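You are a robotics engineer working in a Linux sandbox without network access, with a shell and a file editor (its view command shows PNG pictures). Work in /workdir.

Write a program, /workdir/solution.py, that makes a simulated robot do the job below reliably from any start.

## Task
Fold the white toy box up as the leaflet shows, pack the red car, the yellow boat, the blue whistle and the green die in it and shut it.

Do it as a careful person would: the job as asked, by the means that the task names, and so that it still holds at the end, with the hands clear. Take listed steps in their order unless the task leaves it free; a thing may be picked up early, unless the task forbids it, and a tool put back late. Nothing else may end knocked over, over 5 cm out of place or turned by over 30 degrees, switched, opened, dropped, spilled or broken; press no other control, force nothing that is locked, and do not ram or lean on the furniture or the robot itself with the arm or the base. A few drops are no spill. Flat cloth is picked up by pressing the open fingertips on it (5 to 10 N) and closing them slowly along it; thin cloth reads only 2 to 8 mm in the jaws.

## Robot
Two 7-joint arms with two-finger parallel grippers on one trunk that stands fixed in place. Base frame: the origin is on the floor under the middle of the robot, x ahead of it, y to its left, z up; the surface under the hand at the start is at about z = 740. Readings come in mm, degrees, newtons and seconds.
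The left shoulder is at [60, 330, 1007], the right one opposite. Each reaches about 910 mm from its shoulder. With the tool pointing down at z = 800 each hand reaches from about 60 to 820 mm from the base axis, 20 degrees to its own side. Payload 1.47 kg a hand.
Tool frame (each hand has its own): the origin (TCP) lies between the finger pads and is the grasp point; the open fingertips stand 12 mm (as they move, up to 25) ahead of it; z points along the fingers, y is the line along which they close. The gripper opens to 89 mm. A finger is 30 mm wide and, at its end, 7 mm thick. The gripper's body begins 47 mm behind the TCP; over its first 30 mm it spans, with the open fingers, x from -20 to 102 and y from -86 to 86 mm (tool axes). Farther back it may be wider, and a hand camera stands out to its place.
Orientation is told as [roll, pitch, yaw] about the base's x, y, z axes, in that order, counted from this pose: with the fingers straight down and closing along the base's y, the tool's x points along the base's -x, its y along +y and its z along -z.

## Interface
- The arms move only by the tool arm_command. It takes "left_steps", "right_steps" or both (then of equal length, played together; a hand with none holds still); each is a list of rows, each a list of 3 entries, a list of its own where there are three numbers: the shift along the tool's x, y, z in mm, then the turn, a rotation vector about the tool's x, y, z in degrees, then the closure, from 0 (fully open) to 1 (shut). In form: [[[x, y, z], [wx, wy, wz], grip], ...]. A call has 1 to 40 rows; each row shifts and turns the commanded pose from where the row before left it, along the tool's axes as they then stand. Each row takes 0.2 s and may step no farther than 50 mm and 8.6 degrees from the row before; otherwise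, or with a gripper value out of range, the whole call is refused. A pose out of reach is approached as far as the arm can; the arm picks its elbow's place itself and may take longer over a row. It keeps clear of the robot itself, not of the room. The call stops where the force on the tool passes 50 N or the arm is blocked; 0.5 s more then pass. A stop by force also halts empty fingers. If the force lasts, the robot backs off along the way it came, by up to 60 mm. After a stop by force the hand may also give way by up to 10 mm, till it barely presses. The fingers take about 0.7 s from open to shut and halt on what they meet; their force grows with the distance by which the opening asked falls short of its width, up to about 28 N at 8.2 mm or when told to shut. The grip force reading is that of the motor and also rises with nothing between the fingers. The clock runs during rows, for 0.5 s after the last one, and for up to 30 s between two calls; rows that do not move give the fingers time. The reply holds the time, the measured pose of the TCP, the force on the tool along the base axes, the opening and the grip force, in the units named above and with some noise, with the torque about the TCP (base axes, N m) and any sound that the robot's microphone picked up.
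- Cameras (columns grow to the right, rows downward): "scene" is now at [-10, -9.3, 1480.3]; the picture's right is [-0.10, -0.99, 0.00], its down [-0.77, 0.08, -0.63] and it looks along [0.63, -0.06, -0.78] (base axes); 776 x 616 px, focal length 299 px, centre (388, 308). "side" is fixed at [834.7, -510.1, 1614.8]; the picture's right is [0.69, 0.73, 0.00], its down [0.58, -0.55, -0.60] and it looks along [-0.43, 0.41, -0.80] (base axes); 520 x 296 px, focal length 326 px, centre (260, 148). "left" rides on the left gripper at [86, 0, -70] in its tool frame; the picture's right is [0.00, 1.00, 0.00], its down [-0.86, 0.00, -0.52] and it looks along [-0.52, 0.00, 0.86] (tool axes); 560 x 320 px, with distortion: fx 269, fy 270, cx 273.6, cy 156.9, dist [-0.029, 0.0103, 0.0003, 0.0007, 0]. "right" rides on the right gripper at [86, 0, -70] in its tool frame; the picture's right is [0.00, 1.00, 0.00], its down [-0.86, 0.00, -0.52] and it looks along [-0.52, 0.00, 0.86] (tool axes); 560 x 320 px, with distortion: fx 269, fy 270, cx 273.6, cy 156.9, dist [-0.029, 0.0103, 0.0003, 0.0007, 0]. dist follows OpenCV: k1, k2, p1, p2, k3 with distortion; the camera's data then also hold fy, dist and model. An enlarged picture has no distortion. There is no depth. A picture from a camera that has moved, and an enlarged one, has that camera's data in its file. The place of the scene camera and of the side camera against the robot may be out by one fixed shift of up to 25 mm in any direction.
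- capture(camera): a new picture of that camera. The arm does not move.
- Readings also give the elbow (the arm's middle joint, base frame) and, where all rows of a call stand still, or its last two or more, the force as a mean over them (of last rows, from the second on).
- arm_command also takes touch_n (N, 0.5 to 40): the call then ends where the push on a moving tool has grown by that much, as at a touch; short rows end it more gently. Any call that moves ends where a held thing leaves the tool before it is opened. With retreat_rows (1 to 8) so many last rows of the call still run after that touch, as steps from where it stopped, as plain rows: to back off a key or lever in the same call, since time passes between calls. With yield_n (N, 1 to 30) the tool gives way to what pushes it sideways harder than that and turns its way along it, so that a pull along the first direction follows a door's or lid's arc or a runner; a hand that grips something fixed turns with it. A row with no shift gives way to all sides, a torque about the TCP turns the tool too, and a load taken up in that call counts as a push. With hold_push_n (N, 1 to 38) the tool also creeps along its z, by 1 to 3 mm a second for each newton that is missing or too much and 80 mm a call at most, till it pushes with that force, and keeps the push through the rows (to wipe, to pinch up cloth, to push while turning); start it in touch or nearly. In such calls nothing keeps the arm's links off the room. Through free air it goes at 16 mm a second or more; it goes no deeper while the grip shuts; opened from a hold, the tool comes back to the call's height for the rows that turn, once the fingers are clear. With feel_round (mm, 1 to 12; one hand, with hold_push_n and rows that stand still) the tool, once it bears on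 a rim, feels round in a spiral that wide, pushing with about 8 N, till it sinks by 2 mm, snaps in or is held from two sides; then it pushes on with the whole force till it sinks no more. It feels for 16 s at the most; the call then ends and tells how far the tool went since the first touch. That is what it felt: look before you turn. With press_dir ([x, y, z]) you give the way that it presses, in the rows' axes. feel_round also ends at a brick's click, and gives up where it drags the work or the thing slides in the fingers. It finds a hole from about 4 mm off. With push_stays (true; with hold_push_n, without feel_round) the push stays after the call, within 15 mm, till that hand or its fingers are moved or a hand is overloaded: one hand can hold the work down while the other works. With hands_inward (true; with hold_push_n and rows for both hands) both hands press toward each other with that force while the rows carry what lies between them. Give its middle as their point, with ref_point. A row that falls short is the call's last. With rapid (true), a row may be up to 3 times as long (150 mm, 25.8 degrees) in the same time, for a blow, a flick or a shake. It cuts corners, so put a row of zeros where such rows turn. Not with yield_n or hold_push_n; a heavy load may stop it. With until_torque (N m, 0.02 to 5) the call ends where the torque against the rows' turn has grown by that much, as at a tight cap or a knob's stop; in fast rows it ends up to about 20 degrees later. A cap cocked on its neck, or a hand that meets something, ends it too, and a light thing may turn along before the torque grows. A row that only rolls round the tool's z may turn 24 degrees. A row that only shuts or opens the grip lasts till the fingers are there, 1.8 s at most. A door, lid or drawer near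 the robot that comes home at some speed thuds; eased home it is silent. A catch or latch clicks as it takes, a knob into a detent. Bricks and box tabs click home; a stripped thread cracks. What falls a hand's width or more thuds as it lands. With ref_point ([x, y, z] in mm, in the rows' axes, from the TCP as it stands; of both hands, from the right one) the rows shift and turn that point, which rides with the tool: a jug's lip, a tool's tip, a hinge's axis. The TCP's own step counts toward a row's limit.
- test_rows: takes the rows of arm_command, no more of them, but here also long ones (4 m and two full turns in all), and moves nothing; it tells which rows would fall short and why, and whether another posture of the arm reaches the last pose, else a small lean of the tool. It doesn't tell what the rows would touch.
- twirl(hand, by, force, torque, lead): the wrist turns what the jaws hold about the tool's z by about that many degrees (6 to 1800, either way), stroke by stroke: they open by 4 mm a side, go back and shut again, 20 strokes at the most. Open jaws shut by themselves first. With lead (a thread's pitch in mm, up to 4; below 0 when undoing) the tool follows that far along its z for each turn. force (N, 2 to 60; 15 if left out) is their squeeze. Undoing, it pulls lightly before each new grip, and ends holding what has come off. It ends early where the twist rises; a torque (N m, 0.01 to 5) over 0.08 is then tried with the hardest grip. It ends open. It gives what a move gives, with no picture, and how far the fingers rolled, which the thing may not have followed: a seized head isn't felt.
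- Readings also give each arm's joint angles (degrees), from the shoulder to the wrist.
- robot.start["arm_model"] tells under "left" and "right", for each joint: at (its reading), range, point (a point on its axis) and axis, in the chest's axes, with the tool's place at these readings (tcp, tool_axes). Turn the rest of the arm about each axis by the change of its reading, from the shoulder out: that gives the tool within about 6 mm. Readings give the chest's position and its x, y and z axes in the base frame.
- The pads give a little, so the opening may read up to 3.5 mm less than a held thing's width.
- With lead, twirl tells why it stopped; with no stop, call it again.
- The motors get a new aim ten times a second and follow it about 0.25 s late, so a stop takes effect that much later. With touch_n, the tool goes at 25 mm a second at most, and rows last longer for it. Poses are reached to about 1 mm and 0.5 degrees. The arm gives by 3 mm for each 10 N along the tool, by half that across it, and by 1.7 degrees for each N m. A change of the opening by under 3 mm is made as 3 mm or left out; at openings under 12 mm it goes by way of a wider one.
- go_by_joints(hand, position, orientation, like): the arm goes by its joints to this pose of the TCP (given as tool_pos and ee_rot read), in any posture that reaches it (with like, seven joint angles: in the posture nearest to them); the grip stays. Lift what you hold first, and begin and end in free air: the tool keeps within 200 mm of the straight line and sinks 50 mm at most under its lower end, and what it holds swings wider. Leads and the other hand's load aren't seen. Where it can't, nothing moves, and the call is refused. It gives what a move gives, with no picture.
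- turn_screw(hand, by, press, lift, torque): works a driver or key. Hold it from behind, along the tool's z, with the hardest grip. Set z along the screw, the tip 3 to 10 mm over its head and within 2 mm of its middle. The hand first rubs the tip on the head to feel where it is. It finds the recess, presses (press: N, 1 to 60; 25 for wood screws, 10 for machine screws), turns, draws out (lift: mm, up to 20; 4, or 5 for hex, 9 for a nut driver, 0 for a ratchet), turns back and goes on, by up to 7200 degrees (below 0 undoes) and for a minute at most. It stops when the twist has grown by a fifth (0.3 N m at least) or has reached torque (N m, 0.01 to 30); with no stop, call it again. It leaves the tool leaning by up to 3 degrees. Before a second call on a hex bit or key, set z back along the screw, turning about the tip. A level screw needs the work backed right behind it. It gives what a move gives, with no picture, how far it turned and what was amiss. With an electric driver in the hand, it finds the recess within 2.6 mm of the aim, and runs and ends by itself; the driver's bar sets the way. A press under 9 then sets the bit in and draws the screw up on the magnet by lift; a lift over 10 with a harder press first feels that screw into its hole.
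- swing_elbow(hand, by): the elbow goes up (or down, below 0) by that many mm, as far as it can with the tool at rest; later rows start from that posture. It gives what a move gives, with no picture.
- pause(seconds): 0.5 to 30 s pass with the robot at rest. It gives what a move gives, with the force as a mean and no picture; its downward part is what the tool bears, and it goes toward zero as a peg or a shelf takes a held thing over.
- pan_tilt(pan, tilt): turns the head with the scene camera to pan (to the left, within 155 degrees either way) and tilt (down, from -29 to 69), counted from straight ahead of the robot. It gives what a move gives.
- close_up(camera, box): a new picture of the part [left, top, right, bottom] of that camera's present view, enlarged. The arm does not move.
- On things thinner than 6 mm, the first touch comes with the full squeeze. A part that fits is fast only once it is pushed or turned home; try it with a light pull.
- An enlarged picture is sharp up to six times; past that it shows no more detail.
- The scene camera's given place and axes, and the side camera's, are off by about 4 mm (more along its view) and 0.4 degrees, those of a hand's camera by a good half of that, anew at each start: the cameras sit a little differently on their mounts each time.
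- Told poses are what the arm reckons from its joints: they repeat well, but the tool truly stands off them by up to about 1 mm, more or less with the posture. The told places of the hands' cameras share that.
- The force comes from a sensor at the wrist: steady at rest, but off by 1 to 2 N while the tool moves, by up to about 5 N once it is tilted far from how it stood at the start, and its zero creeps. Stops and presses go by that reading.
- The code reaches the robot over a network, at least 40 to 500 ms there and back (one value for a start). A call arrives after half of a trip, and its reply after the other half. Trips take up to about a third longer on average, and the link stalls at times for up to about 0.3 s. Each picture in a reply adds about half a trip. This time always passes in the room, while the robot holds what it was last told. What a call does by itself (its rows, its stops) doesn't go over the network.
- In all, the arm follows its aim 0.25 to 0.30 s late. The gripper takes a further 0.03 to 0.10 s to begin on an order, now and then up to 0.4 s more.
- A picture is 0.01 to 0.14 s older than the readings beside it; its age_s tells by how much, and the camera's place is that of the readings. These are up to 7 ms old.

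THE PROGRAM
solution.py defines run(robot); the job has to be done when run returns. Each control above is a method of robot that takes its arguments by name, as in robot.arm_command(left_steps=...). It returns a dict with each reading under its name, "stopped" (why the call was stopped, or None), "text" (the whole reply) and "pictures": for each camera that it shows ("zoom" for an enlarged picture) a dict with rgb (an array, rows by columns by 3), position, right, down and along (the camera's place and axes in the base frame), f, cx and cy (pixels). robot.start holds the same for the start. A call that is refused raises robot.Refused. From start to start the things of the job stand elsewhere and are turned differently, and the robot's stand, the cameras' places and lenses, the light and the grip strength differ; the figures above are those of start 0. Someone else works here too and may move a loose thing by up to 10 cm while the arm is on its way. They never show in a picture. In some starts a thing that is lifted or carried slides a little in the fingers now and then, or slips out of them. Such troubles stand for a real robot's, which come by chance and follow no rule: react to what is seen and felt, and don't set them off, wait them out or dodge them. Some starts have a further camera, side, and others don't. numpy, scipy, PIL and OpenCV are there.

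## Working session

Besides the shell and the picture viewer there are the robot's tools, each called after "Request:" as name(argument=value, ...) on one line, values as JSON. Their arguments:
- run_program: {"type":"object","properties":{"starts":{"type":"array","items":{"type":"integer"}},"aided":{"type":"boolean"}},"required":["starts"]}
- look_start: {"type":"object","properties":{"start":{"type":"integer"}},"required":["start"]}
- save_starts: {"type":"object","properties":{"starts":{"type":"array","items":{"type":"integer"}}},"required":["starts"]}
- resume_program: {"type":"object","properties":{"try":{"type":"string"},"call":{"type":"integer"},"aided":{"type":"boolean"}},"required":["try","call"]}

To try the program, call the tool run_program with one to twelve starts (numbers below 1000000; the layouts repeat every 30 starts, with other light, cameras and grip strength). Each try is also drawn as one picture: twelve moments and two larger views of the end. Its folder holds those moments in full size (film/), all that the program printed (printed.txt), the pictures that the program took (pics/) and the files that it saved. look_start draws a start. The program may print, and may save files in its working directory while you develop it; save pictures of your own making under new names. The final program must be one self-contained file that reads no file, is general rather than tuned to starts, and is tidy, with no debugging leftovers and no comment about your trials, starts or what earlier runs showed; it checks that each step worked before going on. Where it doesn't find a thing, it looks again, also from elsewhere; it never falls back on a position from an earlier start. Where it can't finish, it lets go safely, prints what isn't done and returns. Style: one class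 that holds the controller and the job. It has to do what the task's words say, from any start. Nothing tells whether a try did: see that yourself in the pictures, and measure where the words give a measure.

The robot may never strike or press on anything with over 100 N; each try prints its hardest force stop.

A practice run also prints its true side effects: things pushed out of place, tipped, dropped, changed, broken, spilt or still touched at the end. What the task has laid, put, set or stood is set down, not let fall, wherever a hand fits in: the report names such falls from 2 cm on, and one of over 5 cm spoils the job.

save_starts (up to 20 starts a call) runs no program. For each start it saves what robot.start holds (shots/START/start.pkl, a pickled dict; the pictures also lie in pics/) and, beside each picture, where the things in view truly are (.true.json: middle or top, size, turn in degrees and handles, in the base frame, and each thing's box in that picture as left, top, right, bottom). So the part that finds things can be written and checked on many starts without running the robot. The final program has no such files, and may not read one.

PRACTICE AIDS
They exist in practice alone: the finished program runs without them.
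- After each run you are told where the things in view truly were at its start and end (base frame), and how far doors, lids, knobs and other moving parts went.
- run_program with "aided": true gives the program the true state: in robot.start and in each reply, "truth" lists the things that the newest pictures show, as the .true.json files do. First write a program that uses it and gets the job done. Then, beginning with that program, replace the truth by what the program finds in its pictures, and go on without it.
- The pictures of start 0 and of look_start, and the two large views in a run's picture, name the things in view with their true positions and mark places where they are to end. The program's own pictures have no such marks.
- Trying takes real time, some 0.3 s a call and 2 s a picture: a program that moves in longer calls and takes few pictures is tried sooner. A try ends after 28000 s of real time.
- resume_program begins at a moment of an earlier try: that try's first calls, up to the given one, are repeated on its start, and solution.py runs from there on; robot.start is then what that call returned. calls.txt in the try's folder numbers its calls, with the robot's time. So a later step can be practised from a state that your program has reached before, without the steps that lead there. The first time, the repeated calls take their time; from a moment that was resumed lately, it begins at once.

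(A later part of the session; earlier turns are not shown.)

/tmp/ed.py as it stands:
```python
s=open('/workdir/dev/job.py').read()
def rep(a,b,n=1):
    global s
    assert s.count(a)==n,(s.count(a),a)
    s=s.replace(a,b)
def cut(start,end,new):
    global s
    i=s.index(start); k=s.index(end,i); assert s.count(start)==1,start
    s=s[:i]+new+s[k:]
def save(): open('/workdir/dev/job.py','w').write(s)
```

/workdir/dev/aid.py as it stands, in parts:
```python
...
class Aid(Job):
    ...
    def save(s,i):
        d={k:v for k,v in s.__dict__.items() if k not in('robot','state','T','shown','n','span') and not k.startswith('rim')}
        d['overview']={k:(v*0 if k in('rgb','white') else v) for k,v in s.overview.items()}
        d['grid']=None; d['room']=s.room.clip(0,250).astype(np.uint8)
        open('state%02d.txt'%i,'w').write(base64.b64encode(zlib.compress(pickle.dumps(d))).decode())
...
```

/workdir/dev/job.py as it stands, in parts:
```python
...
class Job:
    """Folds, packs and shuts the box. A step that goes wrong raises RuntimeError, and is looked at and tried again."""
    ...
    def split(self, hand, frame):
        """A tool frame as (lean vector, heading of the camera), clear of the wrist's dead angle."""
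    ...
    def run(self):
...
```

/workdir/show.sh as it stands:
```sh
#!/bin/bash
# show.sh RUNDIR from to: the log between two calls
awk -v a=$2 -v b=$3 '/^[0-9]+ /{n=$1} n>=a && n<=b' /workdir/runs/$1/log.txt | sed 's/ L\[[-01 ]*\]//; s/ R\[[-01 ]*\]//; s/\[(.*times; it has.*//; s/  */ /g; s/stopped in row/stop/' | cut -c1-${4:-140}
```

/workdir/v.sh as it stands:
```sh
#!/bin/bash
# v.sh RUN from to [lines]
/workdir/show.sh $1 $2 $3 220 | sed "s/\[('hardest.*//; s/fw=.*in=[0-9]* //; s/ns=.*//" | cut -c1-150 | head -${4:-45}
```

```bash
cd /workdir && ./v.sh 079_start66 490 505 24;  ./v.sh 079_start69 436 446 14; ./v.sh 079_start75 453 463 14; ls runs/079_start69/pics/*left.png runs/079_start75/pics/*left.png runs/079_start66/pics/*left.png | tr '\n' ' '
```

```text
495 820s go_by_joints l[ 12.5 -294.2 234.6] w63.7 e331 
496 822s l[ 12.5 -292.6 93. ] w43.7 e333 
 TOY 497 left green die misfit 3.33 [513.2 348.2] err[ -9.8 3.2 -90. ]
Trying again: the hand camera does not show the green die
498 823s l[ 12.5 -292.4 93.1] w43.7 e333 
499 824s l[ 12.9 -291.1 153.1] w43.7 e331 
500 826s l[ 12.9 -290.9 234.6] w43.7 e330 
501 828s go_by_joints l[-115.6 -262.7 280.7] w43.7 e335 
 SEE 502 scene 0.93 [518.2 52.6 270.7] err[ 0.2 1.6 -0.3] bw=35 flap=81 
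 TOY 504 scene green die misfit 0.05 [527.2 348.7] err[4.2 3.7 0. ]
 SEE 505 scene 0.94 [518.2 52.6 270.7] err[ 0.2 1.6 -0.3] bw=35 flap=81 
 TOY 507 scene green die misfit 0.03 [527.4 348.7] err[4.4 3.7 0. ]
439 895s go_by_joints l[199.1 432. 235.1] w64.0 e327 
440 897s l[198.7 432. 92.6] w44.1 e324 
 TOY none green die
Trying again: the hand camera does not show the green die
442 899s l[198.5 432.3 92.7] w44.1 e325 
443 901s l[185.8 416. 148.8] w44.1 e322 
444 903s l[185.6 415.8 236. ] w44.1 e322 
445 905s go_by_joints l[-76.7 364.6 279.8] w44.1 e334 
 SEE 446 scene 0.96 [484. -49.8 91.1] err[ 1. -0.8 0.1] bw=36 flap=81 
 TOY 448 scene green die misfit 0.34 [689.9 406. ] err[-0.1 -2. 73.8]
 SEE 449 scene 0.96 [484. -49.7 91.1] err[ 1. -0.7 0.1] bw=36 flap=81 
 TOY 451 scene green die misfit 0.33 [689.8 406.1] err[-0.2 -1.9 73. ]
453 921s l[ 5.4 -376.8 90.8] w44.0 e320 L[ 0 0 -2] 
 TOY 454 left green die misfit 0.61 [556.6 457.2] err[ 0.6 3.2 -0.4]
455 924s l[ 4.1 -377.1 234.3] w44.0 e322 L[ 0 0 -2] 
456 927s go_by_joints l[ -44. -388.5 233.4] w44.0 e378 
457 929s l[ -44. -389.7 90.6] w44.0 e339 
 TOY none green die
Trying again: the hand camera does not show the green die
459 931s l[ -43.9 -389.5 91. ] w44.0 e339 
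460 933s l[ -65.1 -378.1 145.9] w44.0 e366 
461 934s l[ -65.6 -378.1 234.3] w44.0 e388 
462 936s go_by_joints l[-171. -257.3 279.8] w44.0 e334 
 SEE 463 scene 0.96 [567.8 53.9 269.3] err[0.8 2.9 0.3] bw=35 flap=83 
 TOY 465 scene green die misfit 0.42 [563.7 458.8] err[ 7.7 4.8 -0.4]
 SEE 466 scene 0.96 [567.8 53.8 269.3] err[0.8 2.8 0.3] bw=35 flap=83 
runs/079_start66/pics/000_left.png runs/079_start66/pics/021_left.png runs/079_start66/pics/026_left.png runs/079_start66/pics/058_left.png runs/079_start66/pics/102_left.png runs/079_start66/pics/482_left.png runs/079_start66/pics/545_left.png runs/079_start66/pics/558_left.png runs/079_start69/pics/000_left.png runs/079_start69/pics/022_left.png runs/079_start69/pics/027_left.png runs/079_start69/pics/426_left.png runs/079_start69/pics/489_left.png runs/079_start69/pics/502_left.png runs/079_start75/pics/000_left.png runs/079_start75/pics/022_left.png runs/079_start75/pics/027_left.png runs/079_start75/pics/437_left.png runs/079_start75/pics/501_left.png runs/079_start75/pics/505_left.png runs/079_start75/pics/518_left.png runs/079_start75/pics/522_left.png 
```

```bash
cd /workdir && python3 -c "
from PIL import Image
import glob
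fs=['runs/079_start66/pics/482_left.png','runs/079_start69/pics/426_left.png','runs/079_start75/pics/437_left.png','runs/079_start75/pics/501_left.png']
im=Image.new('RGB',(1120,640))
for i,f in enumerate(fs): im.paste(Image.open(f),(i%2*560,i//2*320))
im.save('/tmp/o.png')"; ls runs/079_start75/pics | wc -l;  ls runs/079_start75/pics | grep png | tr '\n' ' ' | cut -c1-2500
```

```text
276
000_left.png 000_right.png 000_scene.png 000_side.png 004_scene.png 005_zoom.png 017_zoom.png 022_left.png 027_left.png 034_right.png 039_right.png 042_zoom.png 043_zoom.png 044_scene.png 045_scene.png 046_zoom.png 047_scene.png 048_zoom.png 049_scene.png 050_zoom.png 051_scene.png 052_zoom.png 053_scene.png 054_zoom.png 055_scene.png 056_zoom.png 057_scene.png 058_zoom.png 062_right.png 075_scene.png 076_zoom.png 077_scene.png 078_zoom.png 079_scene.png 080_zoom.png 081_zoom.png 086_zoom.png 116_zoom.png 117_zoom.png 118_scene.png 119_zoom.png 120_scene.png 121_zoom.png 122_scene.png 123_zoom.png 124_scene.png 125_zoom.png 126_zoom.png 136_zoom.png 137_zoom.png 143_zoom.png 171_zoom.png 172_zoom.png 178_zoom.png 200_zoom.png 201_zoom.png 207_zoom.png 228_zoom.png 229_zoom.png 235_zoom.png 296_zoom.png 297_zoom.png 298_zoom.png 318_zoom.png 319_zoom.png 324_zoom.png 351_zoom.png 352_zoom.png 357_zoom.png 386_zoom.png 387_zoom.png 392_zoom.png 417_zoom.png 418_zoom.png 428_zoom.png 429_zoom.png 430_scene.png 431_zoom.png 432_zoom.png 433_scene.png 434_zoom.png 437_left.png 447_zoom.png 448_scene.png 449_zoom.png 450_zoom.png 451_scene.png 452_zoom.png 453_zoom.png 454_scene.png 455_zoom.png 458_right.png 469_zoom.png 470_scene.png 471_zoom.png 472_zoom.png 473_scene.png 474_zoom.png 475_zoom.png 476_scene.png 477_zoom.png 480_right.png 490_zoom.png 491_scene.png 492_zoom.png 493_zoom.png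 494_scene.png 495_zoom.png 496_zoom.png 497_scene.png 498_zoom.png 501_left.png 505_left.png 510_zoom.png 511_scene.png 512_zoom.png 513_zoom.png 514_scene.png 515_zoom.png 518_left.png 522_left.png 532_zoom.png 533_scene.png 534_zoom.png 535_zoom.png 536_scene.png 537_zoom.png 538_zoom.png 539_scene.png 540_zoom.png 541_zoom.png 542_scene.png 543_zoom.png 544_zoom.png 545_scene.png 546_zoom.png 547_zoom.png 569_zoom.png 
```

View /tmp/o.png

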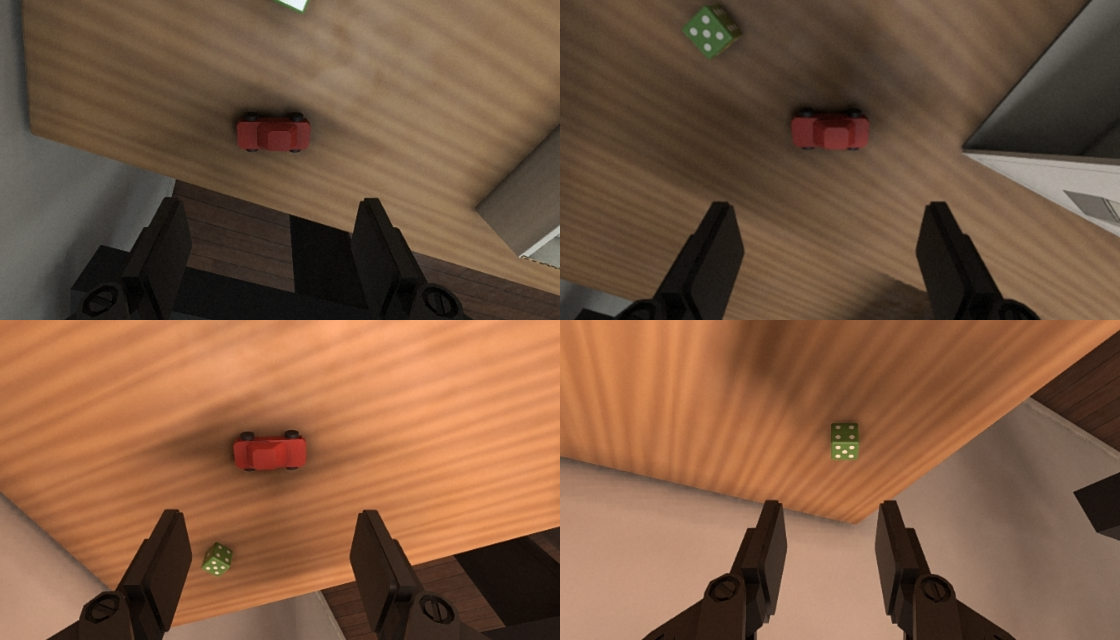

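```bash
cd /workdir && python3 -c "
from PIL import Image
import glob
fs=['runs/079_start66/pics/545_left.png','runs/079_start69/pics/489_left.png','runs/079_start75/pics/505_left.png','runs/079_start75/pics/518_left.png']
im=Image.new('RGB',(1120,640))
for i,f in enumerate(fs): im.paste(Image.open(f),(i%2*560,i//2*320))
im.save('/tmp/o.png')"
```

```text
(no output)
```

View /tmp/o.png

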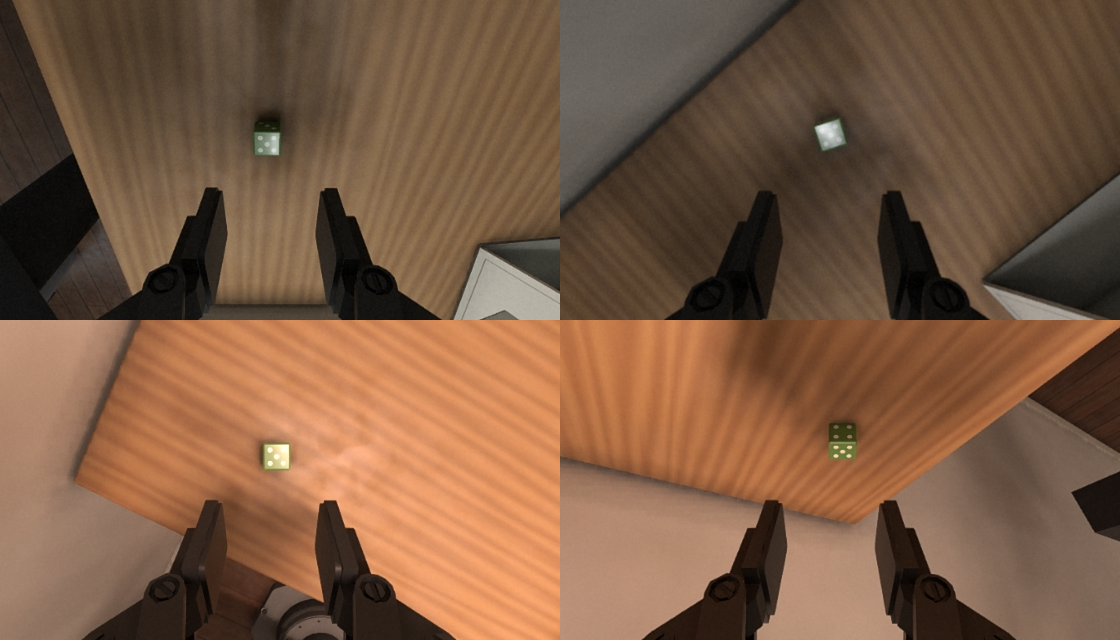

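```bash
cd /workdir && cat > mkfinal.sh <<'EOF'
#!/bin/bash
{ cat dev/job.py; printf '\n\ndef run(robot):\n    Job(robot).run()\n'; } > solution.py
python3 -c "import ast;ast.parse(open('/workdir/solution.py').read())" && wc -l solution.py
EOF
chmod +x mkfinal.sh && python3 - <<'EOF'
exec(open('/tmp/ed.py').read())
if not s.startswith('"""'):
    s='''"""Fold the toy box, pack the four toys in it and shut it.

The blank is a tree of hinged panels, which is fitted to the camera pictures before and after every step.
One hand pins the card while the other raises a panel and holds it folded too far, so that it springs back to upright.
Lengths are in mm, angles in degrees, forces in newtons.
"""
'''+s
save()
import re,ast
t=ast.parse(s)
names=[n.name for n in ast.walk(t) if isinstance(n,ast.FunctionDef)]+[x.id for n in t.body if isinstance(n,ast.Assign) for x in n.targets if isinstance(x,ast.Name)]
print([n for n in set(names) if len(re.findall(r'\b'+n+r'\b',s))<2])
print([(i+1,len(l)) for i,l in enumerate(s.split('\n')) if len(l)>135])
print(sorted(set(re.findall(r'self\.(\w+)\s*=',s))))
EOF
python3 -m pyflakes dev/job.py 2>&1 | head; grep -n "#" dev/job.py | cut -c1-170; ./mkfinal.sh
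```

```text
['__init__']
[(413, 138), (532, 137), (783, 139), (1036, 146), (1124, 138), (1129, 138)]
['across', 'aim', 'along', 'box', 'centre', 'clicks', 'edge', 'gains', 'grid', 'grips', 'leeway', 'lid_hand', 'mount', 'overview', 'pressed', 'rim_normal', 'rim_panel', 'robot', 'room', 'seen', 'state', 'table', 'toy_ground', 'toys', 'width']
python3.13: No module named pyflakes
22:# The blank, in mm from the middle of its floor: across it, and along it toward the lid.
23:# Each panel has its parent and its outline; the outline begins with the crease.
41:# Each toy's length, width and height, its hue from and to, and its place in the box.
44:# Held by its wheels, the car can swing about an axle.
167:    # ------------------------------------------------------------ motion
343:    # ------------------------------------------------------------ seeing the box
577:    # ------------------------------------------------------------ survey
679:    # ------------------------------------------------------------ toys
856:            # Turning the camera toward the arm's own side draws the elbow in; the other way would swing it out.
870:    # ------------------------------------------------------------ making room
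919:    # ------------------------------------------------------------ steps and their checks
964:    # ------------------------------------------------------------ folding moves
1019:                # Pushing away from the shoulder digs the fingertip in, so it is eased up as it goes.
1280:            # A lid that is already bent is pushed low down, so that the back wall stands up before the wings come down.
1338:    # ------------------------------------------------------------ the job
1373 solution.py
```

Request:
run_program(starts=[20,21,22,23,24,25,26,27,28,29], aided=false)

```text
start 20: the program ran to its end; ended at 1007 s after 563 calls; force stops 0; side effects: none; picture: runs/080_start20/film.png
truly, at the start (base frame, mm): white toy box middle [554.0, 177.0, 741.0], turned -176.0 degrees; red car middle [576.0, 502.0, 749.0], turned 50.0 degrees; white toy box inside top [554.0, 176.0, 742.0], turned -176.0 degrees; yellow boat middle [411.0, -199.0, 750.0], turned -131.0 degrees; blue whistle middle [406.0, 45.0, 748.0], turned -101.0 degrees; green die middle [425.0, 359.0, 750.0], turned 1.0 degrees; white toy box right lid wing middle [464.0, -25.0, 741.0], turned to 0.0 degrees (shut 90.0, open 0.0); white toy box right back ear middle [448.0, 73.0, 741.0], turned to 0.0 degrees (shut 90.0, open 0.0); white toy box lid middle [566.0, -15.0, 741.0], turned to 0.0 degrees (shut 90.0, open 0.0); white toy box lid flap middle [571.0, -105.0, 741.0], turned to 0.0 degrees (shut 90.0, open 0.0); white toy box back wall middle [560.0, 79.0, 741.0], turned to -0.0 degrees (shut 90.0, open 0.0); white toy box right side middle [442.0, 170.0, 741.0], turned to -0.0 degrees (shut 90.0, open 0.0); white toy box inner wall middle [544.0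, 331.0, 741.0], turned to -0.0 degrees (shut 90.0, open 0.0); white toy box left lid wing middle [668.0, -12.0, 741.0], turned to 0.0 degrees (shut 90.0, open 0.0); white toy box wall top middle [546.0, 303.0, 741.0], turned to -0.0 degrees (shut 90.0, open 0.0); white toy box left back ear middle [671.0, 87.0, 741.0], turned to 0.0 degrees (shut 90.0, open 0.0)
truly, at the end (base frame, mm): white toy box middle [515.0, 56.0, 741.0], turned 180.0 degrees; red car middle [536.0, 99.0, 751.0], turned -180.0 degrees; white toy box inside top [515.0, 55.0, 742.0], turned 180.0 degrees; yellow boat middle [484.0, 25.0, 752.0], turned -92.0 degrees; blue whistle middle [546.0, 27.0, 750.0], turned -102.0 degrees; green die middle [474.0, 92.0, 752.0], turned 90.0 degrees; white toy box wall top middle [515.0, 126.0, 793.0], turned to 88.7 degrees (shut 90.0, open 0.0); white toy box right front ear middle [458.0, 126.0, 767.0], turned to 89.6 degrees (shut 90.0, open 0.0); white axle pin middle [503.0, -490.0, 759.0], turned 0.0 degrees; white toy box front wall middle [515.0, 129.0, 767.0], turned to 89.5 degrees (shut 90.0, open 0.0); white toy box lid flap middle [515.0, 120.0, 772.0], turned to 87.9 degrees (shut 90.0, open 0.0); white toy box inner wall middle [515.0, 124.0, 767.0], turned to 90.5 degrees (shut 90.0, open 0.0); white axle pin middle [551.0, -490.0, 759.0], turned 180.0 degrees; yellow felt plug middle [422.0, -545.0, 753.0], turned -90.0 degrees; white toy box right lid wing middle [432.0, 55.0, 773.0], turned to 90.4 degrees (shut 90.0, open 0.0); white toy box left front ear middle [572.0, 126.0, 767.0], turned to 89.6 degrees (shut 90.0, open 0.0)
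truly, parts that move: white toy box right lid wing turns from 90 (shut) to 0 (open) degrees: 0 at the start, 0 to 153.1 on the way, 90.4 at the end; white toy box right back ear turns from 90 (shut) to 0 (open) degrees: 0 at the start, -23.8 to 154.4 on the way, 89.7 at the end; white toy box lid turns from 90 (shut) to 0 (open) degrees: 0 at the start, -0.6 to 92.2 on the way, 91.9 at the end; white toy box lid flap turns from 90 (shut) to 0 (open) degrees: 0 at the start, 0 to 136.7 on the way, 87.9 at the end; white toy box back wall turns from 90 (shut) to 0 (open) degrees: -0 at the start, -1 to 90.5 on the way, 87.7 at the end; white toy box right side turns from 90 (shut) to 0 (open) degrees: -0 at the start, -0 to 147.6 on the way, 90.1 at the end; white toy box inner wall turns from 90 (shut) to 0 (open) degrees: -0 at the start, -0 to 129.8 on the way, 90.5 at the end; white toy box left lid wing turns from 90 (shut) to 0 (open) degrees: 0 at the start, 0 to 153 on the way, 90.8 at the end
Trying again: the fingers missed the blue whistle
The box is folded, packed and shut.

start 21: the program ran to its end; ended at 971 s after 516 calls; force stops 0; side effects: none; picture: runs/080_start21/film.png
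truly, at the start (base frame, mm): white toy box middle [586.0, 145.0, 741.0], turned 179.0 degrees; red car middle [645.0, 424.0, 749.0], turned -13.0 degrees; white toy box inside top [586.0, 144.0, 742.0], turned 179.0 degrees; yellow boat middle [610.0, -224.0, 750.0], turned -43.0 degrees; blue whistle middle [491.0, -49.0, 750.0], turned 74.0 degrees; green die middle [581.0, 445.0, 750.0], turned 17.0 degrees; white toy box right front ear middle [477.0, 246.0, 741.0], turned to -0.0 degrees (shut 90.0, open 0.0); white toy box inner wall middle [590.0, 299.0, 741.0], turned to -0.0 degrees (shut 90.0, open 0.0); white toy box wall top middle [589.0, 271.0, 741.0], turned to -0.0 degrees (shut 90.0, open 0.0); white toy box front wall middle [588.0, 243.0, 741.0], turned to -0.0 degrees (shut 90.0, open 0.0); white toy box right side middle [474.0, 147.0, 741.0], turned to 0.0 degrees (shut 90.0, open 0.0); white toy box right lid wing middle [479.0, -49.0, 741.0], turned to 0.0 degrees (shut 90.0, open 0.0); white toy box right back ear middle [472.0, 50.0, 741.0], turned to 0.0 degrees (shut 90.0, open 0.0); white toy box lid flap middle [579.0, -138.0, 741.0], turned to 0.0 degrees (shut 90.0, open 0.0); white toy box lid middle [581.0, -48.0, 741.0], turned to -0.0 degrees (shut 90.0, open 0.0); white toy box left front ear middle [700.0, 241.0, 741.0], turned to -0.0 degrees (shut 90.0, open 0.0)
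truly, at the end (base frame, mm): white toy box middle [511.0, 60.0, 741.0], turned -179.0 degrees; red car middle [530.0, 95.0, 751.0], turned 0.0 degrees; white toy box inside top [511.0, 59.0, 742.0], turned -179.0 degrees; yellow boat middle [480.0, 36.0, 752.0], turned -89.0 degrees; blue whistle middle [546.0, 35.0, 750.0], turned 77.0 degrees; green die middle [468.0, 76.0, 752.0], turned 0.0 degrees; white toy box wall top middle [510.0, 130.0, 793.0], turned to 88.4 degrees (shut 90.0, open 0.0); white toy box right front ear middle [453.0, 129.0, 767.0], turned to 89.6 degrees (shut 90.0, open 0.0); white toy box front wall middle [510.0, 133.0, 767.0], turned to 89.5 degrees (shut 90.0, open 0.0); white toy box lid flap middle [510.0, 124.0, 772.0], turned to 88.0 degrees (shut 90.0, open 0.0); white toy box inner wall middle [510.0, 128.0, 768.0], turned to 90.8 degrees (shut 90.0, open 0.0); white axle pin middle [553.0, -489.0, 759.0], turned 0.0 degrees; white toy box left front ear middle [567.0, 131.0, 767.0], turned to 89.6 degrees (shut 90.0, open 0.0); white toy box right lid wing middle [429.0, 57.0, 774.0], turned to 90.9 degrees (shut 90.0, open 0.0); yellow felt plug middle [472.0, -545.0, 753.0], turned -90.0 degrees; white toy box lid middle [511.0, 55.0, 794.0], turned to 91.8 degrees (shut 90.0, open 0.0)
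truly, parts that move: white toy box right front ear turns from 90 (shut) to 0 (open) degrees: -0 at the start, -21.3 to 151.9 on the way, 89.6 at the end; white toy box inner wall turns from 90 (shut) to 0 (open) degrees: -0 at the start, -0 to 130.1 on the way, 90.8 at the end; white toy box wall top turns from 90 (shut) to 0 (open) degrees: -0 at the start, -0 to 89.5 on the way, 88.4 at the end; white toy box front wall turns from 90 (shut) to 0 (open) degrees: -0 at the start, -0.1 to 90.8 on the way, 89.5 at the end; white toy box right side turns from 90 (shut) to 0 (open) degrees: 0 at the start, 0 to 146.7 on the way, 90 at the end; white toy box right lid wing turns from 90 (shut) to 0 (open) degrees: 0 at the start, -0.3 to 153.6 on the way, 90.9 at the end; white toy box right back ear turns from 90 (shut) to 0 (open) degrees: 0 at the start, -21.3 to 156 on the way, 89.9 at the end; white toy box lid flap turns from 90 (shut) to 0 (open) degrees: 0 at the start, 0 to 140.6 on the way, 88 at the end
The box is folded, packed and shut.

start 22: the program ran to its end; ended at 1096 s after 523 calls; force stops 0; side effects: none; picture: runs/080_start22/film.png
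truly, at the start (base frame, mm): white toy box middle [657.0, 67.0, 741.0], turned 167.0 degrees; red car middle [811.0, 360.0, 749.0], turned 179.0 degrees; white toy box inside top [657.0, 66.0, 742.0], turned 167.0 degrees; yellow boat middle [714.0, -277.0, 750.0], turned 85.0 degrees; blue whistle middle [515.0, -297.0, 748.0], turned 156.0 degrees; green die middle [457.0, 309.0, 750.0], turned 108.0 degrees; white toy box lid flap middle [594.0, -209.0, 741.0], turned to 0.0 degrees (shut 90.0, open 0.0); white toy box lid middle [614.0, -120.0, 741.0], turned to 0.0 degrees (shut 90.0, open 0.0); white toy box right lid wing middle [514.0, -101.0, 741.0], turned to 0.0 degrees (shut 90.0, open 0.0); white toy box left lid wing middle [714.0, -147.0, 741.0], turned to 0.0 degrees (shut 90.0, open 0.0); white toy box back wall middle [635.0, -28.0, 741.0], turned to -0.0 degrees (shut 90.0, open 0.0); white axle pin middle [553.0, -540.0, 759.0], turned 0.0 degrees; white axle pin middle [601.0, -540.0, 759.0], turned 180.0 degrees; white axle pin middle [649.0, -540.0, 759.0], turned 180.0 degrees; white toy box right back ear middle [527.0, -3.0, 741.0], turned to 0.0 degrees (shut 90.0, open 0.0); white toy box left back ear middle [745.0, -53.0, 741.0], turned to 0.0 degrees (shut 90.0, open 0.0)
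truly, at the end (base frame, mm): white toy box middle [516.0, 62.0, 741.0], turned 179.0 degrees; red car middle [533.0, 94.0, 751.0], turned -179.0 degrees; white toy box inside top [516.0, 60.0, 742.0], turned 179.0 degrees; yellow boat middle [487.0, 40.0, 752.0], turned 85.0 degrees; blue whistle middle [553.0, 38.0, 750.0], turned 66.0 degrees; green die middle [477.0, 101.0, 752.0], turned -180.0 degrees; white toy box wall top middle [518.0, 132.0, 793.0], turned to 88.2 degrees (shut 90.0, open 0.0); white toy box right front ear middle [461.0, 132.0, 767.0], turned to 89.6 degrees (shut 90.0, open 0.0); white toy box front wall middle [518.0, 134.0, 767.0], turned to 89.5 degrees (shut 90.0, open 0.0); white toy box inner wall middle [518.0, 129.0, 768.0], turned to 91.0 degrees (shut 90.0, open 0.0); white toy box lid flap middle [517.0, 125.0, 767.0], turned to 86.1 degrees (shut 90.0, open 0.0); white toy box right lid wing middle [434.0, 60.0, 771.0], turned to 91.2 degrees (shut 90.0, open 0.0); white toy box right side middle [430.0, 63.0, 767.0], turned to 90.2 degrees (shut 90.0, open 0.0); white toy box left front ear middle [575.0, 130.0, 767.0], turned to 89.6 degrees (shut 90.0, open 0.0); white toy box lid middle [516.0, 56.0, 791.0], turned to 93.8 degrees (shut 90.0, open 0.0); white axle pin middle [553.0, -540.0, 759.0], turned 0.0 degrees
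truly, parts that move: white toy box lid flap turns from 90 (shut) to 0 (open) degrees: 0 at the start, 0 to 138.1 on the way, 86.1 at the end; white toy box lid turns from 90 (shut) to 0 (open) degrees: 0 at the start, -1.1 to 93.8 on the way, 93.8 at the end; white toy box right lid wing turns from 90 (shut) to 0 (open) degrees: 0 at the start, -0.2 to 153.9 on the way, 91.2 at the end; white toy box left lid wing turns from 90 (shut) to 0 (open) degrees: 0 at the start, 0 to 154.3 on the way, 91.1 at the end; white toy box back wall turns from 90 (shut) to 0 (open) degrees: -0 at the start, -1 to 90.5 on the way, 87.6 at the end; white toy box right back ear turns from 90 (shut) to 0 (open) degrees: 0 at the start, -23.6 to 152.8 on the way, 89.5 at the end; white toy box left back ear turns from 90 (shut) to 0 (open) degrees: 0 at the start, -19.6 to 154.3 on the way, 89.5 at the end; white toy box right front ear turns from 90 (shut) to 0 (open) degrees: -0 at the start, -23.6 to 151.6 on the way, 89.6 at the end
The box is folded, packed and shut.

start 23: the program ran to its end; ended at 858 s after 531 calls; force stops 0; side effects: none; picture: runs/080_start23/film.png
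truly, at the start (base frame, mm): white toy box middle [622.0, 101.0, 741.0], turned 173.0 degrees; red car middle [603.0, 321.0, 749.0], turned 178.0 degrees; white toy box inside top [622.0, 100.0, 742.0], turned 173.0 degrees; yellow boat middle [639.0, -357.0, 750.0], turned 61.0 degrees; blue whistle middle [765.0, -197.0, 748.0], turned -43.0 degrees; green die middle [518.0, 297.0, 750.0], turned 52.0 degrees; white toy box right front ear middle [522.0, 212.0, 741.0], turned to -0.0 degrees (shut 90.0, open 0.0); white toy box right lid wing middle [497.0, -82.0, 741.0], turned to 0.0 degrees (shut 90.0, open 0.0); white toy box right back ear middle [499.0, 17.0, 741.0], turned to 0.0 degrees (shut 90.0, open 0.0); white toy box inner wall middle [639.0, 254.0, 741.0], turned to -0.0 degrees (shut 90.0, open 0.0); white toy box wall top middle [636.0, 226.0, 741.0], turned to -0.0 degrees (shut 90.0, open 0.0); white toy box lid middle [599.0, -91.0, 741.0], turned to 0.0 degrees (shut 90.0, open 0.0); white toy box lid flap middle [589.0, -180.0, 741.0], turned to 0.0 degrees (shut 90.0, open 0.0); white toy box front wall middle [633.0, 198.0, 741.0], turned to -0.0 degrees (shut 90.0, open 0.0); white toy box right side middle [510.0, 114.0, 741.0], turned to -0.0 degrees (shut 90.0, open 0.0); white toy box back wall middle [610.0, 3.0, 741.0], turned to -0.0 degrees (shut 90.0, open 0.0)
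truly, at the end (base frame, mm): white toy box middle [516.0, 60.0, 741.0], turned 179.0 degrees; red car middle [538.0, 96.0, 751.0], turned 180.0 degrees; white toy box inside top [516.0, 59.0, 742.0], turned 179.0 degrees; yellow boat middle [483.0, 32.0, 752.0], turned 92.0 degrees; blue whistle middle [545.0, 26.0, 750.0], turned -102.0 degrees; green die middle [475.0, 100.0, 752.0], turned 179.0 degrees; white toy box wall top middle [517.0, 130.0, 793.0], turned to 89.2 degrees (shut 90.0, open 0.0); white toy box right front ear middle [460.0, 131.0, 767.0], turned to 89.6 degrees (shut 90.0, open 0.0); white toy box front wall middle [517.0, 132.0, 767.0], turned to 89.5 degrees (shut 90.0, open 0.0); white toy box lid flap middle [517.0, 124.0, 771.0], turned to 87.7 degrees (shut 90.0, open 0.0); white toy box inner wall middle [517.0, 127.0, 767.0], turned to 90.0 degrees (shut 90.0, open 0.0); white axle pin middle [553.0, -489.0, 759.0], turned 0.0 degrees; white toy box right lid wing middle [434.0, 60.0, 773.0], turned to 91.4 degrees (shut 90.0, open 0.0); yellow felt plug middle [472.0, -545.0, 753.0], turned -90.0 degrees; white toy box left front ear middle [574.0, 129.0, 767.0], turned to 89.6 degrees (shut 90.0, open 0.0); white toy box right side middle [430.0, 62.0, 767.0], turned to 90.1 degrees (shut 90.0, open 0.0)
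truly, parts that move: white toy box right front ear turns from 90 (shut) to 0 (open) degrees: -0 at the start, -25.9 to 152.7 on the way, 89.6 at the end; white toy box right lid wing turns from 90 (shut) to 0 (open) degrees: 0 at the start, -0.2 to 154.5 on the way, 91.4 at the end; white toy box right back ear turns from 90 (shut) to 0 (open) degrees: 0 at the start, -25.9 to 153.9 on the way, 89.6 at the end; white toy box inner wall turns from 90 (shut) to 0 (open) degrees: -0 at the start, -0.1 to 130.1 on the way, 90 at the end; white toy box wall top turns from 90 (shut) to 0 (open) degrees: -0 at the start, -0 to 90.2 on the way, 89.2 at the end; white toy box lid turns from 90 (shut) to 0 (open) degrees: 0 at the start, -0.8 to 92.4 on the way, 92.1 at the end; white toy box lid flap turns from 90 (shut) to 0 (open) degrees: 0 at the start, 0 to 136.8 on the way, 87.7 at the end; white toy box front wall turns from 90 (shut) to 0 (open) degrees: -0 at the start, -0.1 to 91.4 on the way, 89.5 at the end
The box is folded, packed and shut.

start 24: the program ran to its end; ended at 940 s after 509 calls; force stops 0; side effects: none; picture: runs/080_start24/film.png
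truly, at the start (base frame, mm): white toy box middle [595.0, 9.0, 741.0], turned 163.0 degrees; red car middle [468.0, 210.0, 749.0], turned 114.0 degrees; white toy box inside top [595.0, 8.0, 742.0], turned 163.0 degrees; yellow boat middle [636.0, -415.0, 750.0], turned 8.0 degrees; blue whistle middle [688.0, -345.0, 748.0], turned -2.0 degrees; green die middle [740.0, 225.0, 750.0], turned 12.0 degrees; white toy box lid middle [538.0, -175.0, 741.0], turned to 0.0 degrees (shut 90.0, open 0.0); white toy box lid flap middle [511.0, -261.0, 741.0], turned to 0.0 degrees (shut 90.0, open 0.0); white toy box right lid wing middle [439.0, -148.0, 741.0], turned to 0.0 degrees (shut 90.0, open 0.0); white toy box left lid wing middle [635.0, -209.0, 741.0], turned to 0.0 degrees (shut 90.0, open 0.0); white toy box back wall middle [566.0, -84.0, 741.0], turned to -0.0 degrees (shut 90.0, open 0.0); white toy box right back ear middle [460.0, -51.0, 741.0], turned to 0.0 degrees (shut 90.0, open 0.0); white toy box left back ear middle [673.0, -117.0, 741.0], turned to 0.0 degrees (shut 90.0, open 0.0); white toy box right front ear middle [518.0, 137.0, 741.0], turned to -0.0 degrees (shut 90.0, open 0.0); white toy box right side middle [488.0, 43.0, 741.0], turned to -0.0 degrees (shut 90.0, open 0.0); white toy box front wall middle [625.0, 103.0, 741.0], turned to -0.0 degrees (shut 90.0, open 0.0)
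truly, at the end (base frame, mm): white toy box middle [519.0, 56.0, 741.0], turned 180.0 degrees; red car middle [541.0, 88.0, 751.0], turned -179.0 degrees; white toy box inside top [519.0, 55.0, 742.0], turned 180.0 degrees; yellow boat middle [488.0, 31.0, 752.0], turned -91.0 degrees; blue whistle middle [553.0, 21.0, 750.0], turned -93.0 degrees; green die middle [477.0, 95.0, 752.0], turned 90.0 degrees; white toy box wall top middle [519.0, 126.0, 793.0], turned to 88.8 degrees (shut 90.0, open 0.0); white toy box right front ear middle [462.0, 126.0, 767.0], turned to 89.6 degrees (shut 90.0, open 0.0); white toy box front wall middle [519.0, 128.0, 767.0], turned to 89.5 degrees (shut 90.0, open 0.0); white toy box lid flap middle [519.0, 120.0, 772.0], turned to 87.8 degrees (shut 90.0, open 0.0); white toy box inner wall middle [519.0, 123.0, 767.0], turned to 90.4 degrees (shut 90.0, open 0.0); white toy box right lid wing middle [437.0, 54.0, 773.0], turned to 91.9 degrees (shut 90.0, open 0.0); white toy box left front ear middle [576.0, 126.0, 767.0], turned to 89.6 degrees (shut 90.0, open 0.0); white toy box right side middle [433.0, 56.0, 767.0], turned to 90.0 degrees (shut 90.0, open 0.0); white toy box lid middle [519.0, 50.0, 793.0], turned to 92.0 degrees (shut 90.0, open 0.0); white toy box right back ear middle [460.0, -14.0, 767.0], turned to 89.5 degrees (shut 90.0, open 0.0)
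truly, parts that move: white toy box lid turns from 90 (shut) to 0 (open) degrees: 0 at the start, -0.8 to 92.4 on the way, 92 at the end; white toy box lid flap turns from 90 (shut) to 0 (open) degrees: 0 at the start, 0 to 141.4 on the way, 87.8 at the end; white toy box right lid wing turns from 90 (shut) to 0 (open) degrees: 0 at the start, -0.2 to 155.7 on the way, 91.9 at the end; white toy box left lid wing turns from 90 (shut) to 0 (open) degrees: 0 at the start, 0 to 155.7 on the way, 92.5 at the end; white toy box back wall turns from 90 (shut) to 0 (open) degrees: -0 at the start, -1.2 to 90.6 on the way, 87.7 at the end; white toy box right back ear turns from 90 (shut) to 0 (open) degrees: 0 at the start, -25.1 to 153.9 on the way, 89.5 at the end; white toy box left back ear turns from 90 (shut) to 0 (open) degrees: 0 at the start, -13.2 to 154.6 on the way, 89.5 at the end; white toy box right front ear turns from 90 (shut) to 0 (open) degrees: -0 at the start, -25.2 to 151 on the way, 89.6 at the end
The box is folded, packed and shut.

start 25: the program ran to its end; ended at 912 s after 522 calls; force stops 0; side effects: none; picture: runs/080_start25/film.png
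truly, at the start (base frame, mm): white toy box middle [647.0, 102.0, 741.0], turned 175.0 degrees; red car middle [490.0, 298.0, 749.0], turned -168.0 degrees; white toy box inside top [647.0, 101.0, 742.0], turned 175.0 degrees; yellow boat middle [549.0, -395.0, 750.0], turned 168.0 degrees; blue whistle middle [800.0, -290.0, 748.0], turned 162.0 degrees; green die middle [471.0, 192.0, 750.0], turned 3.0 degrees; white toy box right lid wing middle [528.0, -85.0, 741.0], turned to 0.0 degrees (shut 90.0, open 0.0); white toy box right back ear middle [527.0, 14.0, 741.0], turned to 0.0 degrees (shut 90.0, open 0.0); white toy box lid flap middle [624.0, -180.0, 741.0], turned to 0.0 degrees (shut 90.0, open 0.0); white toy box lid middle [631.0, -90.0, 741.0], turned to 0.0 degrees (shut 90.0, open 0.0); white toy box right side middle [535.0, 112.0, 741.0], turned to -0.0 degrees (shut 90.0, open 0.0); white toy box right front ear middle [544.0, 210.0, 741.0], turned to -0.0 degrees (shut 90.0, open 0.0); white toy box back wall middle [639.0, 5.0, 741.0], turned to -0.0 degrees (shut 90.0, open 0.0); white toy box front wall middle [655.0, 200.0, 741.0], turned to -0.0 degrees (shut 90.0, open 0.0); white toy box wall top middle [657.0, 229.0, 741.0], turned to -0.0 degrees (shut 90.0, open 0.0); white toy box left lid wing middle [733.0, -102.0, 741.0], turned to 0.0 degrees (shut 90.0, open 0.0)
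truly, at the end (base frame, mm): white toy box middle [512.0, 61.0, 741.0], turned -179.0 degrees; red car middle [530.0, 96.0, 751.0], turned 179.0 degrees; white toy box inside top [512.0, 60.0, 742.0], turned -179.0 degrees; yellow boat middle [479.0, 43.0, 752.0], turned 86.0 degrees; blue whistle middle [546.0, 41.0, 750.0], turned 76.0 degrees; green die middle [469.0, 93.0, 752.0], turned 1.0 degrees; white toy box wall top middle [510.0, 132.0, 793.0], turned to 88.2 degrees (shut 90.0, open 0.0); white toy box right front ear middle [453.0, 130.0, 767.0], turned to 89.6 degrees (shut 90.0, open 0.0); white toy box front wall middle [510.0, 134.0, 767.0], turned to 89.5 degrees (shut 90.0, open 0.0); white toy box lid flap middle [510.0, 125.0, 773.0], turned to 88.2 degrees (shut 90.0, open 0.0); white toy box inner wall middle [510.0, 129.0, 768.0], turned to 91.0 degrees (shut 90.0, open 0.0); white toy box left front ear middle [567.0, 132.0, 767.0], turned to 89.6 degrees (shut 90.0, open 0.0); white toy box right lid wing middle [430.0, 58.0, 774.0], turned to 91.5 degrees (shut 90.0, open 0.0); white toy box lid middle [512.0, 56.0, 794.0], turned to 91.5 degrees (shut 90.0, open 0.0); white toy box right side middle [426.0, 60.0, 767.0], turned to 89.9 degrees (shut 90.0, open 0.0); white toy box right back ear middle [455.0, -10.0, 767.0], turned to 89.7 degrees (shut 90.0, open 0.0)
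truly, parts that move: white toy box right lid wing turns from 90 (shut) to 0 (open) degrees: 0 at the start, -0.2 to 155 on the way, 91.5 at the end; white toy box right back ear turns from 90 (shut) to 0 (open) degrees: 0 at the start, -23.6 to 154.8 on the way, 89.7 at the end; white toy box lid flap turns from 90 (shut) to 0 (open) degrees: 0 at the start, 0 to 139.8 on the way, 88.2 at the end; white toy box lid turns from 90 (shut) to 0 (open) degrees: 0 at the start, -0.6 to 92.1 on the way, 91.5 at the end; white toy box right side turns from 90 (shut) to 0 (open) degrees: -0 at the start, -0 to 147.5 on the way, 89.9 at the end; white toy box right front ear turns from 90 (shut) to 0 (open) degrees: -0 at the start, -23.7 to 153.1 on the way, 89.6 at the end; white toy box back wall turns from 90 (shut) to 0 (open) degrees: -0 at the start, -1.2 to 90.5 on the way, 87.7 at the end; white toy box front wall turns from 90 (shut) to 0 (open) degrees: -0 at the start, -0.1 to 91.1 on the way, 89.5 at the end
Trying again: the hand camera does not show the green die
The box is folded, packed and shut.

start 26: the program ran to its end; ended at 904 s after 513 calls; force stops 1, the hardest at 50 N; side effects: none; picture: runs/080_start26/film.png
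truly, at the start (base frame, mm): white toy box middle [577.0, 49.0, 741.0], turned -170.0 degrees; red car middle [716.0, 233.0, 749.0], turned -152.0 degrees; white toy box inside top [577.0, 48.0, 742.0], turned -170.0 degrees; yellow boat middle [633.0, -352.0, 750.0], turned 64.0 degrees; blue whistle middle [545.0, -344.0, 748.0], turned 34.0 degrees; green die middle [591.0, 383.0, 750.0], turned 125.0 degrees; white toy box right lid wing middle [509.0, -162.0, 741.0], turned to 0.0 degrees (shut 90.0, open 0.0); white toy box right back ear middle [484.0, -66.0, 741.0], turned to 0.0 degrees (shut 90.0, open 0.0); white toy box right front ear middle [450.0, 127.0, 741.0], turned to -0.0 degrees (shut 90.0, open 0.0); white toy box lid middle [610.0, -141.0, 741.0], turned to 0.0 degrees (shut 90.0, open 0.0); white toy box lid flap middle [625.0, -230.0, 741.0], turned to 0.0 degrees (shut 90.0, open 0.0); white toy box right side middle [467.0, 30.0, 741.0], turned to -0.0 degrees (shut 90.0, open 0.0); white toy box back wall middle [594.0, -48.0, 741.0], turned to -0.0 degrees (shut 90.0, open 0.0); white toy box wall top middle [555.0, 174.0, 741.0], turned to -0.0 degrees (shut 90.0, open 0.0); white toy box front wall middle [560.0, 146.0, 741.0], turned to -0.0 degrees (shut 90.0, open 0.0); white toy box inner wall middle [551.0, 201.0, 741.0], turned to -0.0 degrees (shut 90.0, open 0.0)
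truly, at the end (base frame, mm): white toy box middle [520.0, 59.0, 741.0], turned -178.0 degrees; red car middle [539.0, 97.0, 751.0], turned -179.0 degrees; yellow boat middle [490.0, 38.0, 752.0], turned 92.0 degrees; blue whistle middle [555.0, 40.0, 750.0], turned 79.0 degrees; green die middle [477.0, 86.0, 752.0], turned 91.0 degrees; white toy box wall top middle [517.0, 129.0, 793.0], turned to 88.3 degrees (shut 90.0, open 0.0); white toy box front wall middle [517.0, 131.0, 767.0], turned to 89.5 degrees (shut 90.0, open 0.0); white toy box lid flap middle [518.0, 122.0, 772.0], turned to 87.8 degrees (shut 90.0, open 0.0); white toy box inner wall middle [517.0, 126.0, 768.0], turned to 90.9 degrees (shut 90.0, open 0.0); white toy box left front ear middle [574.0, 131.0, 767.0], turned to 89.6 degrees (shut 90.0, open 0.0); white toy box right lid wing middle [438.0, 54.0, 773.0], turned to 91.5 degrees (shut 90.0, open 0.0); white toy box right side middle [434.0, 56.0, 767.0], turned to 89.8 degrees (shut 90.0, open 0.0); white toy box lid middle [520.0, 53.0, 793.0], turned to 92.0 degrees (shut 90.0, open 0.0); white axle pin middle [503.0, -590.0, 759.0], turned 0.0 degrees; white toy box right back ear middle [464.0, -13.0, 767.0], turned to 89.5 degrees (shut 90.0, open 0.0); white axle pin middle [551.0, -590.0, 759.0], turned 180.0 degrees
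truly, parts that move: white toy box right lid wing turns from 90 (shut) to 0 (open) degrees: 0 at the start, 0 to 155 on the way, 91.5 at the end; white toy box right back ear turns from 90 (shut) to 0 (open) degrees: 0 at the start, -21.9 to 153.7 on the way, 89.5 at the end; white toy box right front ear turns from 90 (shut) to 0 (open) degrees: -0 at the start, -22 to 151.6 on the way, 89.6 at the end; white toy box lid turns from 90 (shut) to 0 (open) degrees: 0 at the start, -0.6 to 92.1 on the way, 92 at the end; white toy box lid flap turns from 90 (shut) to 0 (open) degrees: 0 at the start, 0 to 136.3 on the way, 87.8 at the end; white toy box right side turns from 90 (shut) to 0 (open) degrees: -0 at the start, -0 to 146.9 on the way, 89.8 at the end; white toy box back wall turns from 90 (shut) to 0 (open) degrees: -0 at the start, -0.9 to 90.5 on the way, 87.7 at the end; white toy box wall top turns from 90 (shut) to 0 (open) degrees: -0 at the start, -2.8 to 89.8 on the way, 88.3 at the end
Trying again: the toy slipped out
The box is folded, packed and shut.

start 27: the program ran to its end; ended at 1038 s after 552 calls; force stops 0; side effects: none; picture: runs/080_start27/film.png
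truly, at the start (base frame, mm): white toy box middle [448.0, -2.0, 741.0], turned 174.0 degrees; red car middle [491.0, 279.0, 749.0], turned -136.0 degrees; white toy box inside top [448.0, -4.0, 742.0], turned 174.0 degrees; yellow boat middle [426.0, -280.0, 752.0], turned -92.0 degrees; blue whistle middle [544.0, -370.0, 748.0], turned 147.0 degrees; green die middle [624.0, 361.0, 750.0], turned 69.0 degrees; white toy box left front ear middle [570.0, 84.0, 741.0], turned to -0.0 degrees (shut 90.0, open 0.0); white toy box inner wall middle [464.0, 151.0, 741.0], turned to -0.0 degrees (shut 90.0, open 0.0); white toy box wall top middle [462.0, 123.0, 741.0], turned to -0.0 degrees (shut 90.0, open 0.0); white toy box front wall middle [459.0, 95.0, 741.0], turned to -0.0 degrees (shut 90.0, open 0.0); white toy box left side middle [560.0, -14.0, 741.0], turned to -0.0 degrees (shut 90.0, open 0.0); white toy box lid middle [428.0, -194.0, 741.0], turned to -0.0 degrees (shut 90.0, open 0.0); leaflet middle [800.0, -28.0, 873.0], turned -91.0 degrees; white toy box back wall middle [438.0, -100.0, 741.0], turned to -0.0 degrees (shut 90.0, open 0.0); white toy box right lid wing middle [326.0, -187.0, 741.0], turned to 0.0 degrees (shut 90.0, open 0.0); white toy box lid flap middle [419.0, -284.0, 741.0], turned to -0.0 degrees (shut 90.0, open 0.0)
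truly, at the end (base frame, mm): white toy box middle [474.0, 54.0, 741.0], turned 179.0 degrees; red car middle [495.0, 89.0, 751.0], turned -180.0 degrees; white toy box inside top [474.0, 53.0, 742.0], turned 179.0 degrees; yellow boat middle [440.0, 32.0, 752.0], turned -94.0 degrees; blue whistle middle [528.0, 26.0, 750.0], turned 89.0 degrees; green die middle [433.0, 98.0, 752.0], turned 180.0 degrees; white toy box wall top middle [475.0, 124.0, 793.0], turned to 89.8 degrees (shut 90.0, open 0.0); white toy box right front ear middle [418.0, 125.0, 766.0], turned to 89.6 degrees (shut 90.0, open 0.0); white toy box front wall middle [475.0, 127.0, 767.0], turned to 89.5 degrees (shut 90.0, open 0.0); white toy box lid flap middle [474.0, 118.0, 771.0], turned to 87.7 degrees (shut 90.0, open 0.0); white toy box inner wall middle [475.0, 122.0, 767.0], turned to 89.4 degrees (shut 90.0, open 0.0); white toy box left front ear middle [532.0, 124.0, 767.0], turned to 89.6 degrees (shut 90.0, open 0.0); white axle pin middle [453.0, -540.0, 759.0], turned 0.0 degrees; white toy box lid middle [474.0, 49.0, 793.0], turned to 92.1 degrees (shut 90.0, open 0.0); white axle pin middle [501.0, -540.0, 759.0], turned 180.0 degrees; white toy box right lid wing middle [392.0, 53.0, 773.0], turned to 91.4 degrees (shut 90.0, open 0.0)
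truly, parts that move: white toy box left front ear turns from 90 (shut) to 0 (open) degrees: -0 at the start, -15.2 to 152.2 on the way, 89.6 at the end; white toy box inner wall turns from 90 (shut) to 0 (open) degrees: -0 at the start, -0 to 131.1 on the way, 89.4 at the end; white toy box wall top turns from 90 (shut) to 0 (open) degrees: -0 at the start, -0.1 to 91.9 on the way, 89.8 at the end; white toy box front wall turns from 90 (shut) to 0 (open) degrees: -0 at the start, -0.1 to 90.6 on the way, 89.5 at the end; white toy box left side turns from 90 (shut) to 0 (open) degrees: -0 at the start, -0 to 145.1 on the way, 89.4 at the end; white toy box lid turns from 90 (shut) to 0 (open) degrees: -0 at the start, -0.7 to 92.2 on the way, 92.1 at the end; white toy box back wall turns from 90 (shut) to 0 (open) degrees: -0 at the start, -2.8 to 90.5 on the way, 87.7 at the end; white toy box right lid wing turns from 90 (shut) to 0 (open) degrees: 0 at the start, 0 to 154.5 on the way, 91.4 at the end
Trying again: the fingers missed the blue whistle
The box is folded, packed and shut.

start 28: the program ran to its end; ended at 908 s after 538 calls; force stops 0; side effects: none; picture: runs/080_start28/film.png
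truly, at the start (base frame, mm): white toy box middle [621.0, -51.0, 741.0], turned 9.0 degrees; red car middle [615.0, 415.0, 749.0], turned -52.0 degrees; white toy box inside top [621.0, -50.0, 742.0], turned 9.0 degrees; yellow boat middle [594.0, -433.0, 750.0], turned -98.0 degrees; blue whistle middle [498.0, -260.0, 748.0], turned -49.0 degrees; green die middle [690.0, 338.0, 750.0], turned -22.0 degrees; white toy box left lid wing middle [490.0, 127.0, 741.0], turned to 0.0 degrees (shut 90.0, open 0.0); white toy box lid flap middle [578.0, 228.0, 741.0], turned to 0.0 degrees (shut 90.0, open 0.0); white toy box left front ear middle [526.0, -166.0, 741.0], turned to -0.0 degrees (shut 90.0, open 0.0); white toy box lid middle [592.0, 139.0, 741.0], turned to 0.0 degrees (shut 90.0, open 0.0); white toy box left back ear middle [496.0, 28.0, 741.0], turned to 0.0 degrees (shut 90.0, open 0.0); white toy box left side middle [510.0, -68.0, 741.0], turned to -0.0 degrees (shut 90.0, open 0.0); white toy box back wall middle [606.0, 46.0, 741.0], turned to -0.0 degrees (shut 90.0, open 0.0); white toy box wall top middle [640.0, -176.0, 741.0], turned to -0.0 degrees (shut 90.0, open 0.0); white toy box inner wall middle [645.0, -204.0, 741.0], turned to -0.0 degrees (shut 90.0, open 0.0); white toy box front wall middle [636.0, -148.0, 741.0], turned to -0.0 degrees (shut 90.0, open 0.0)
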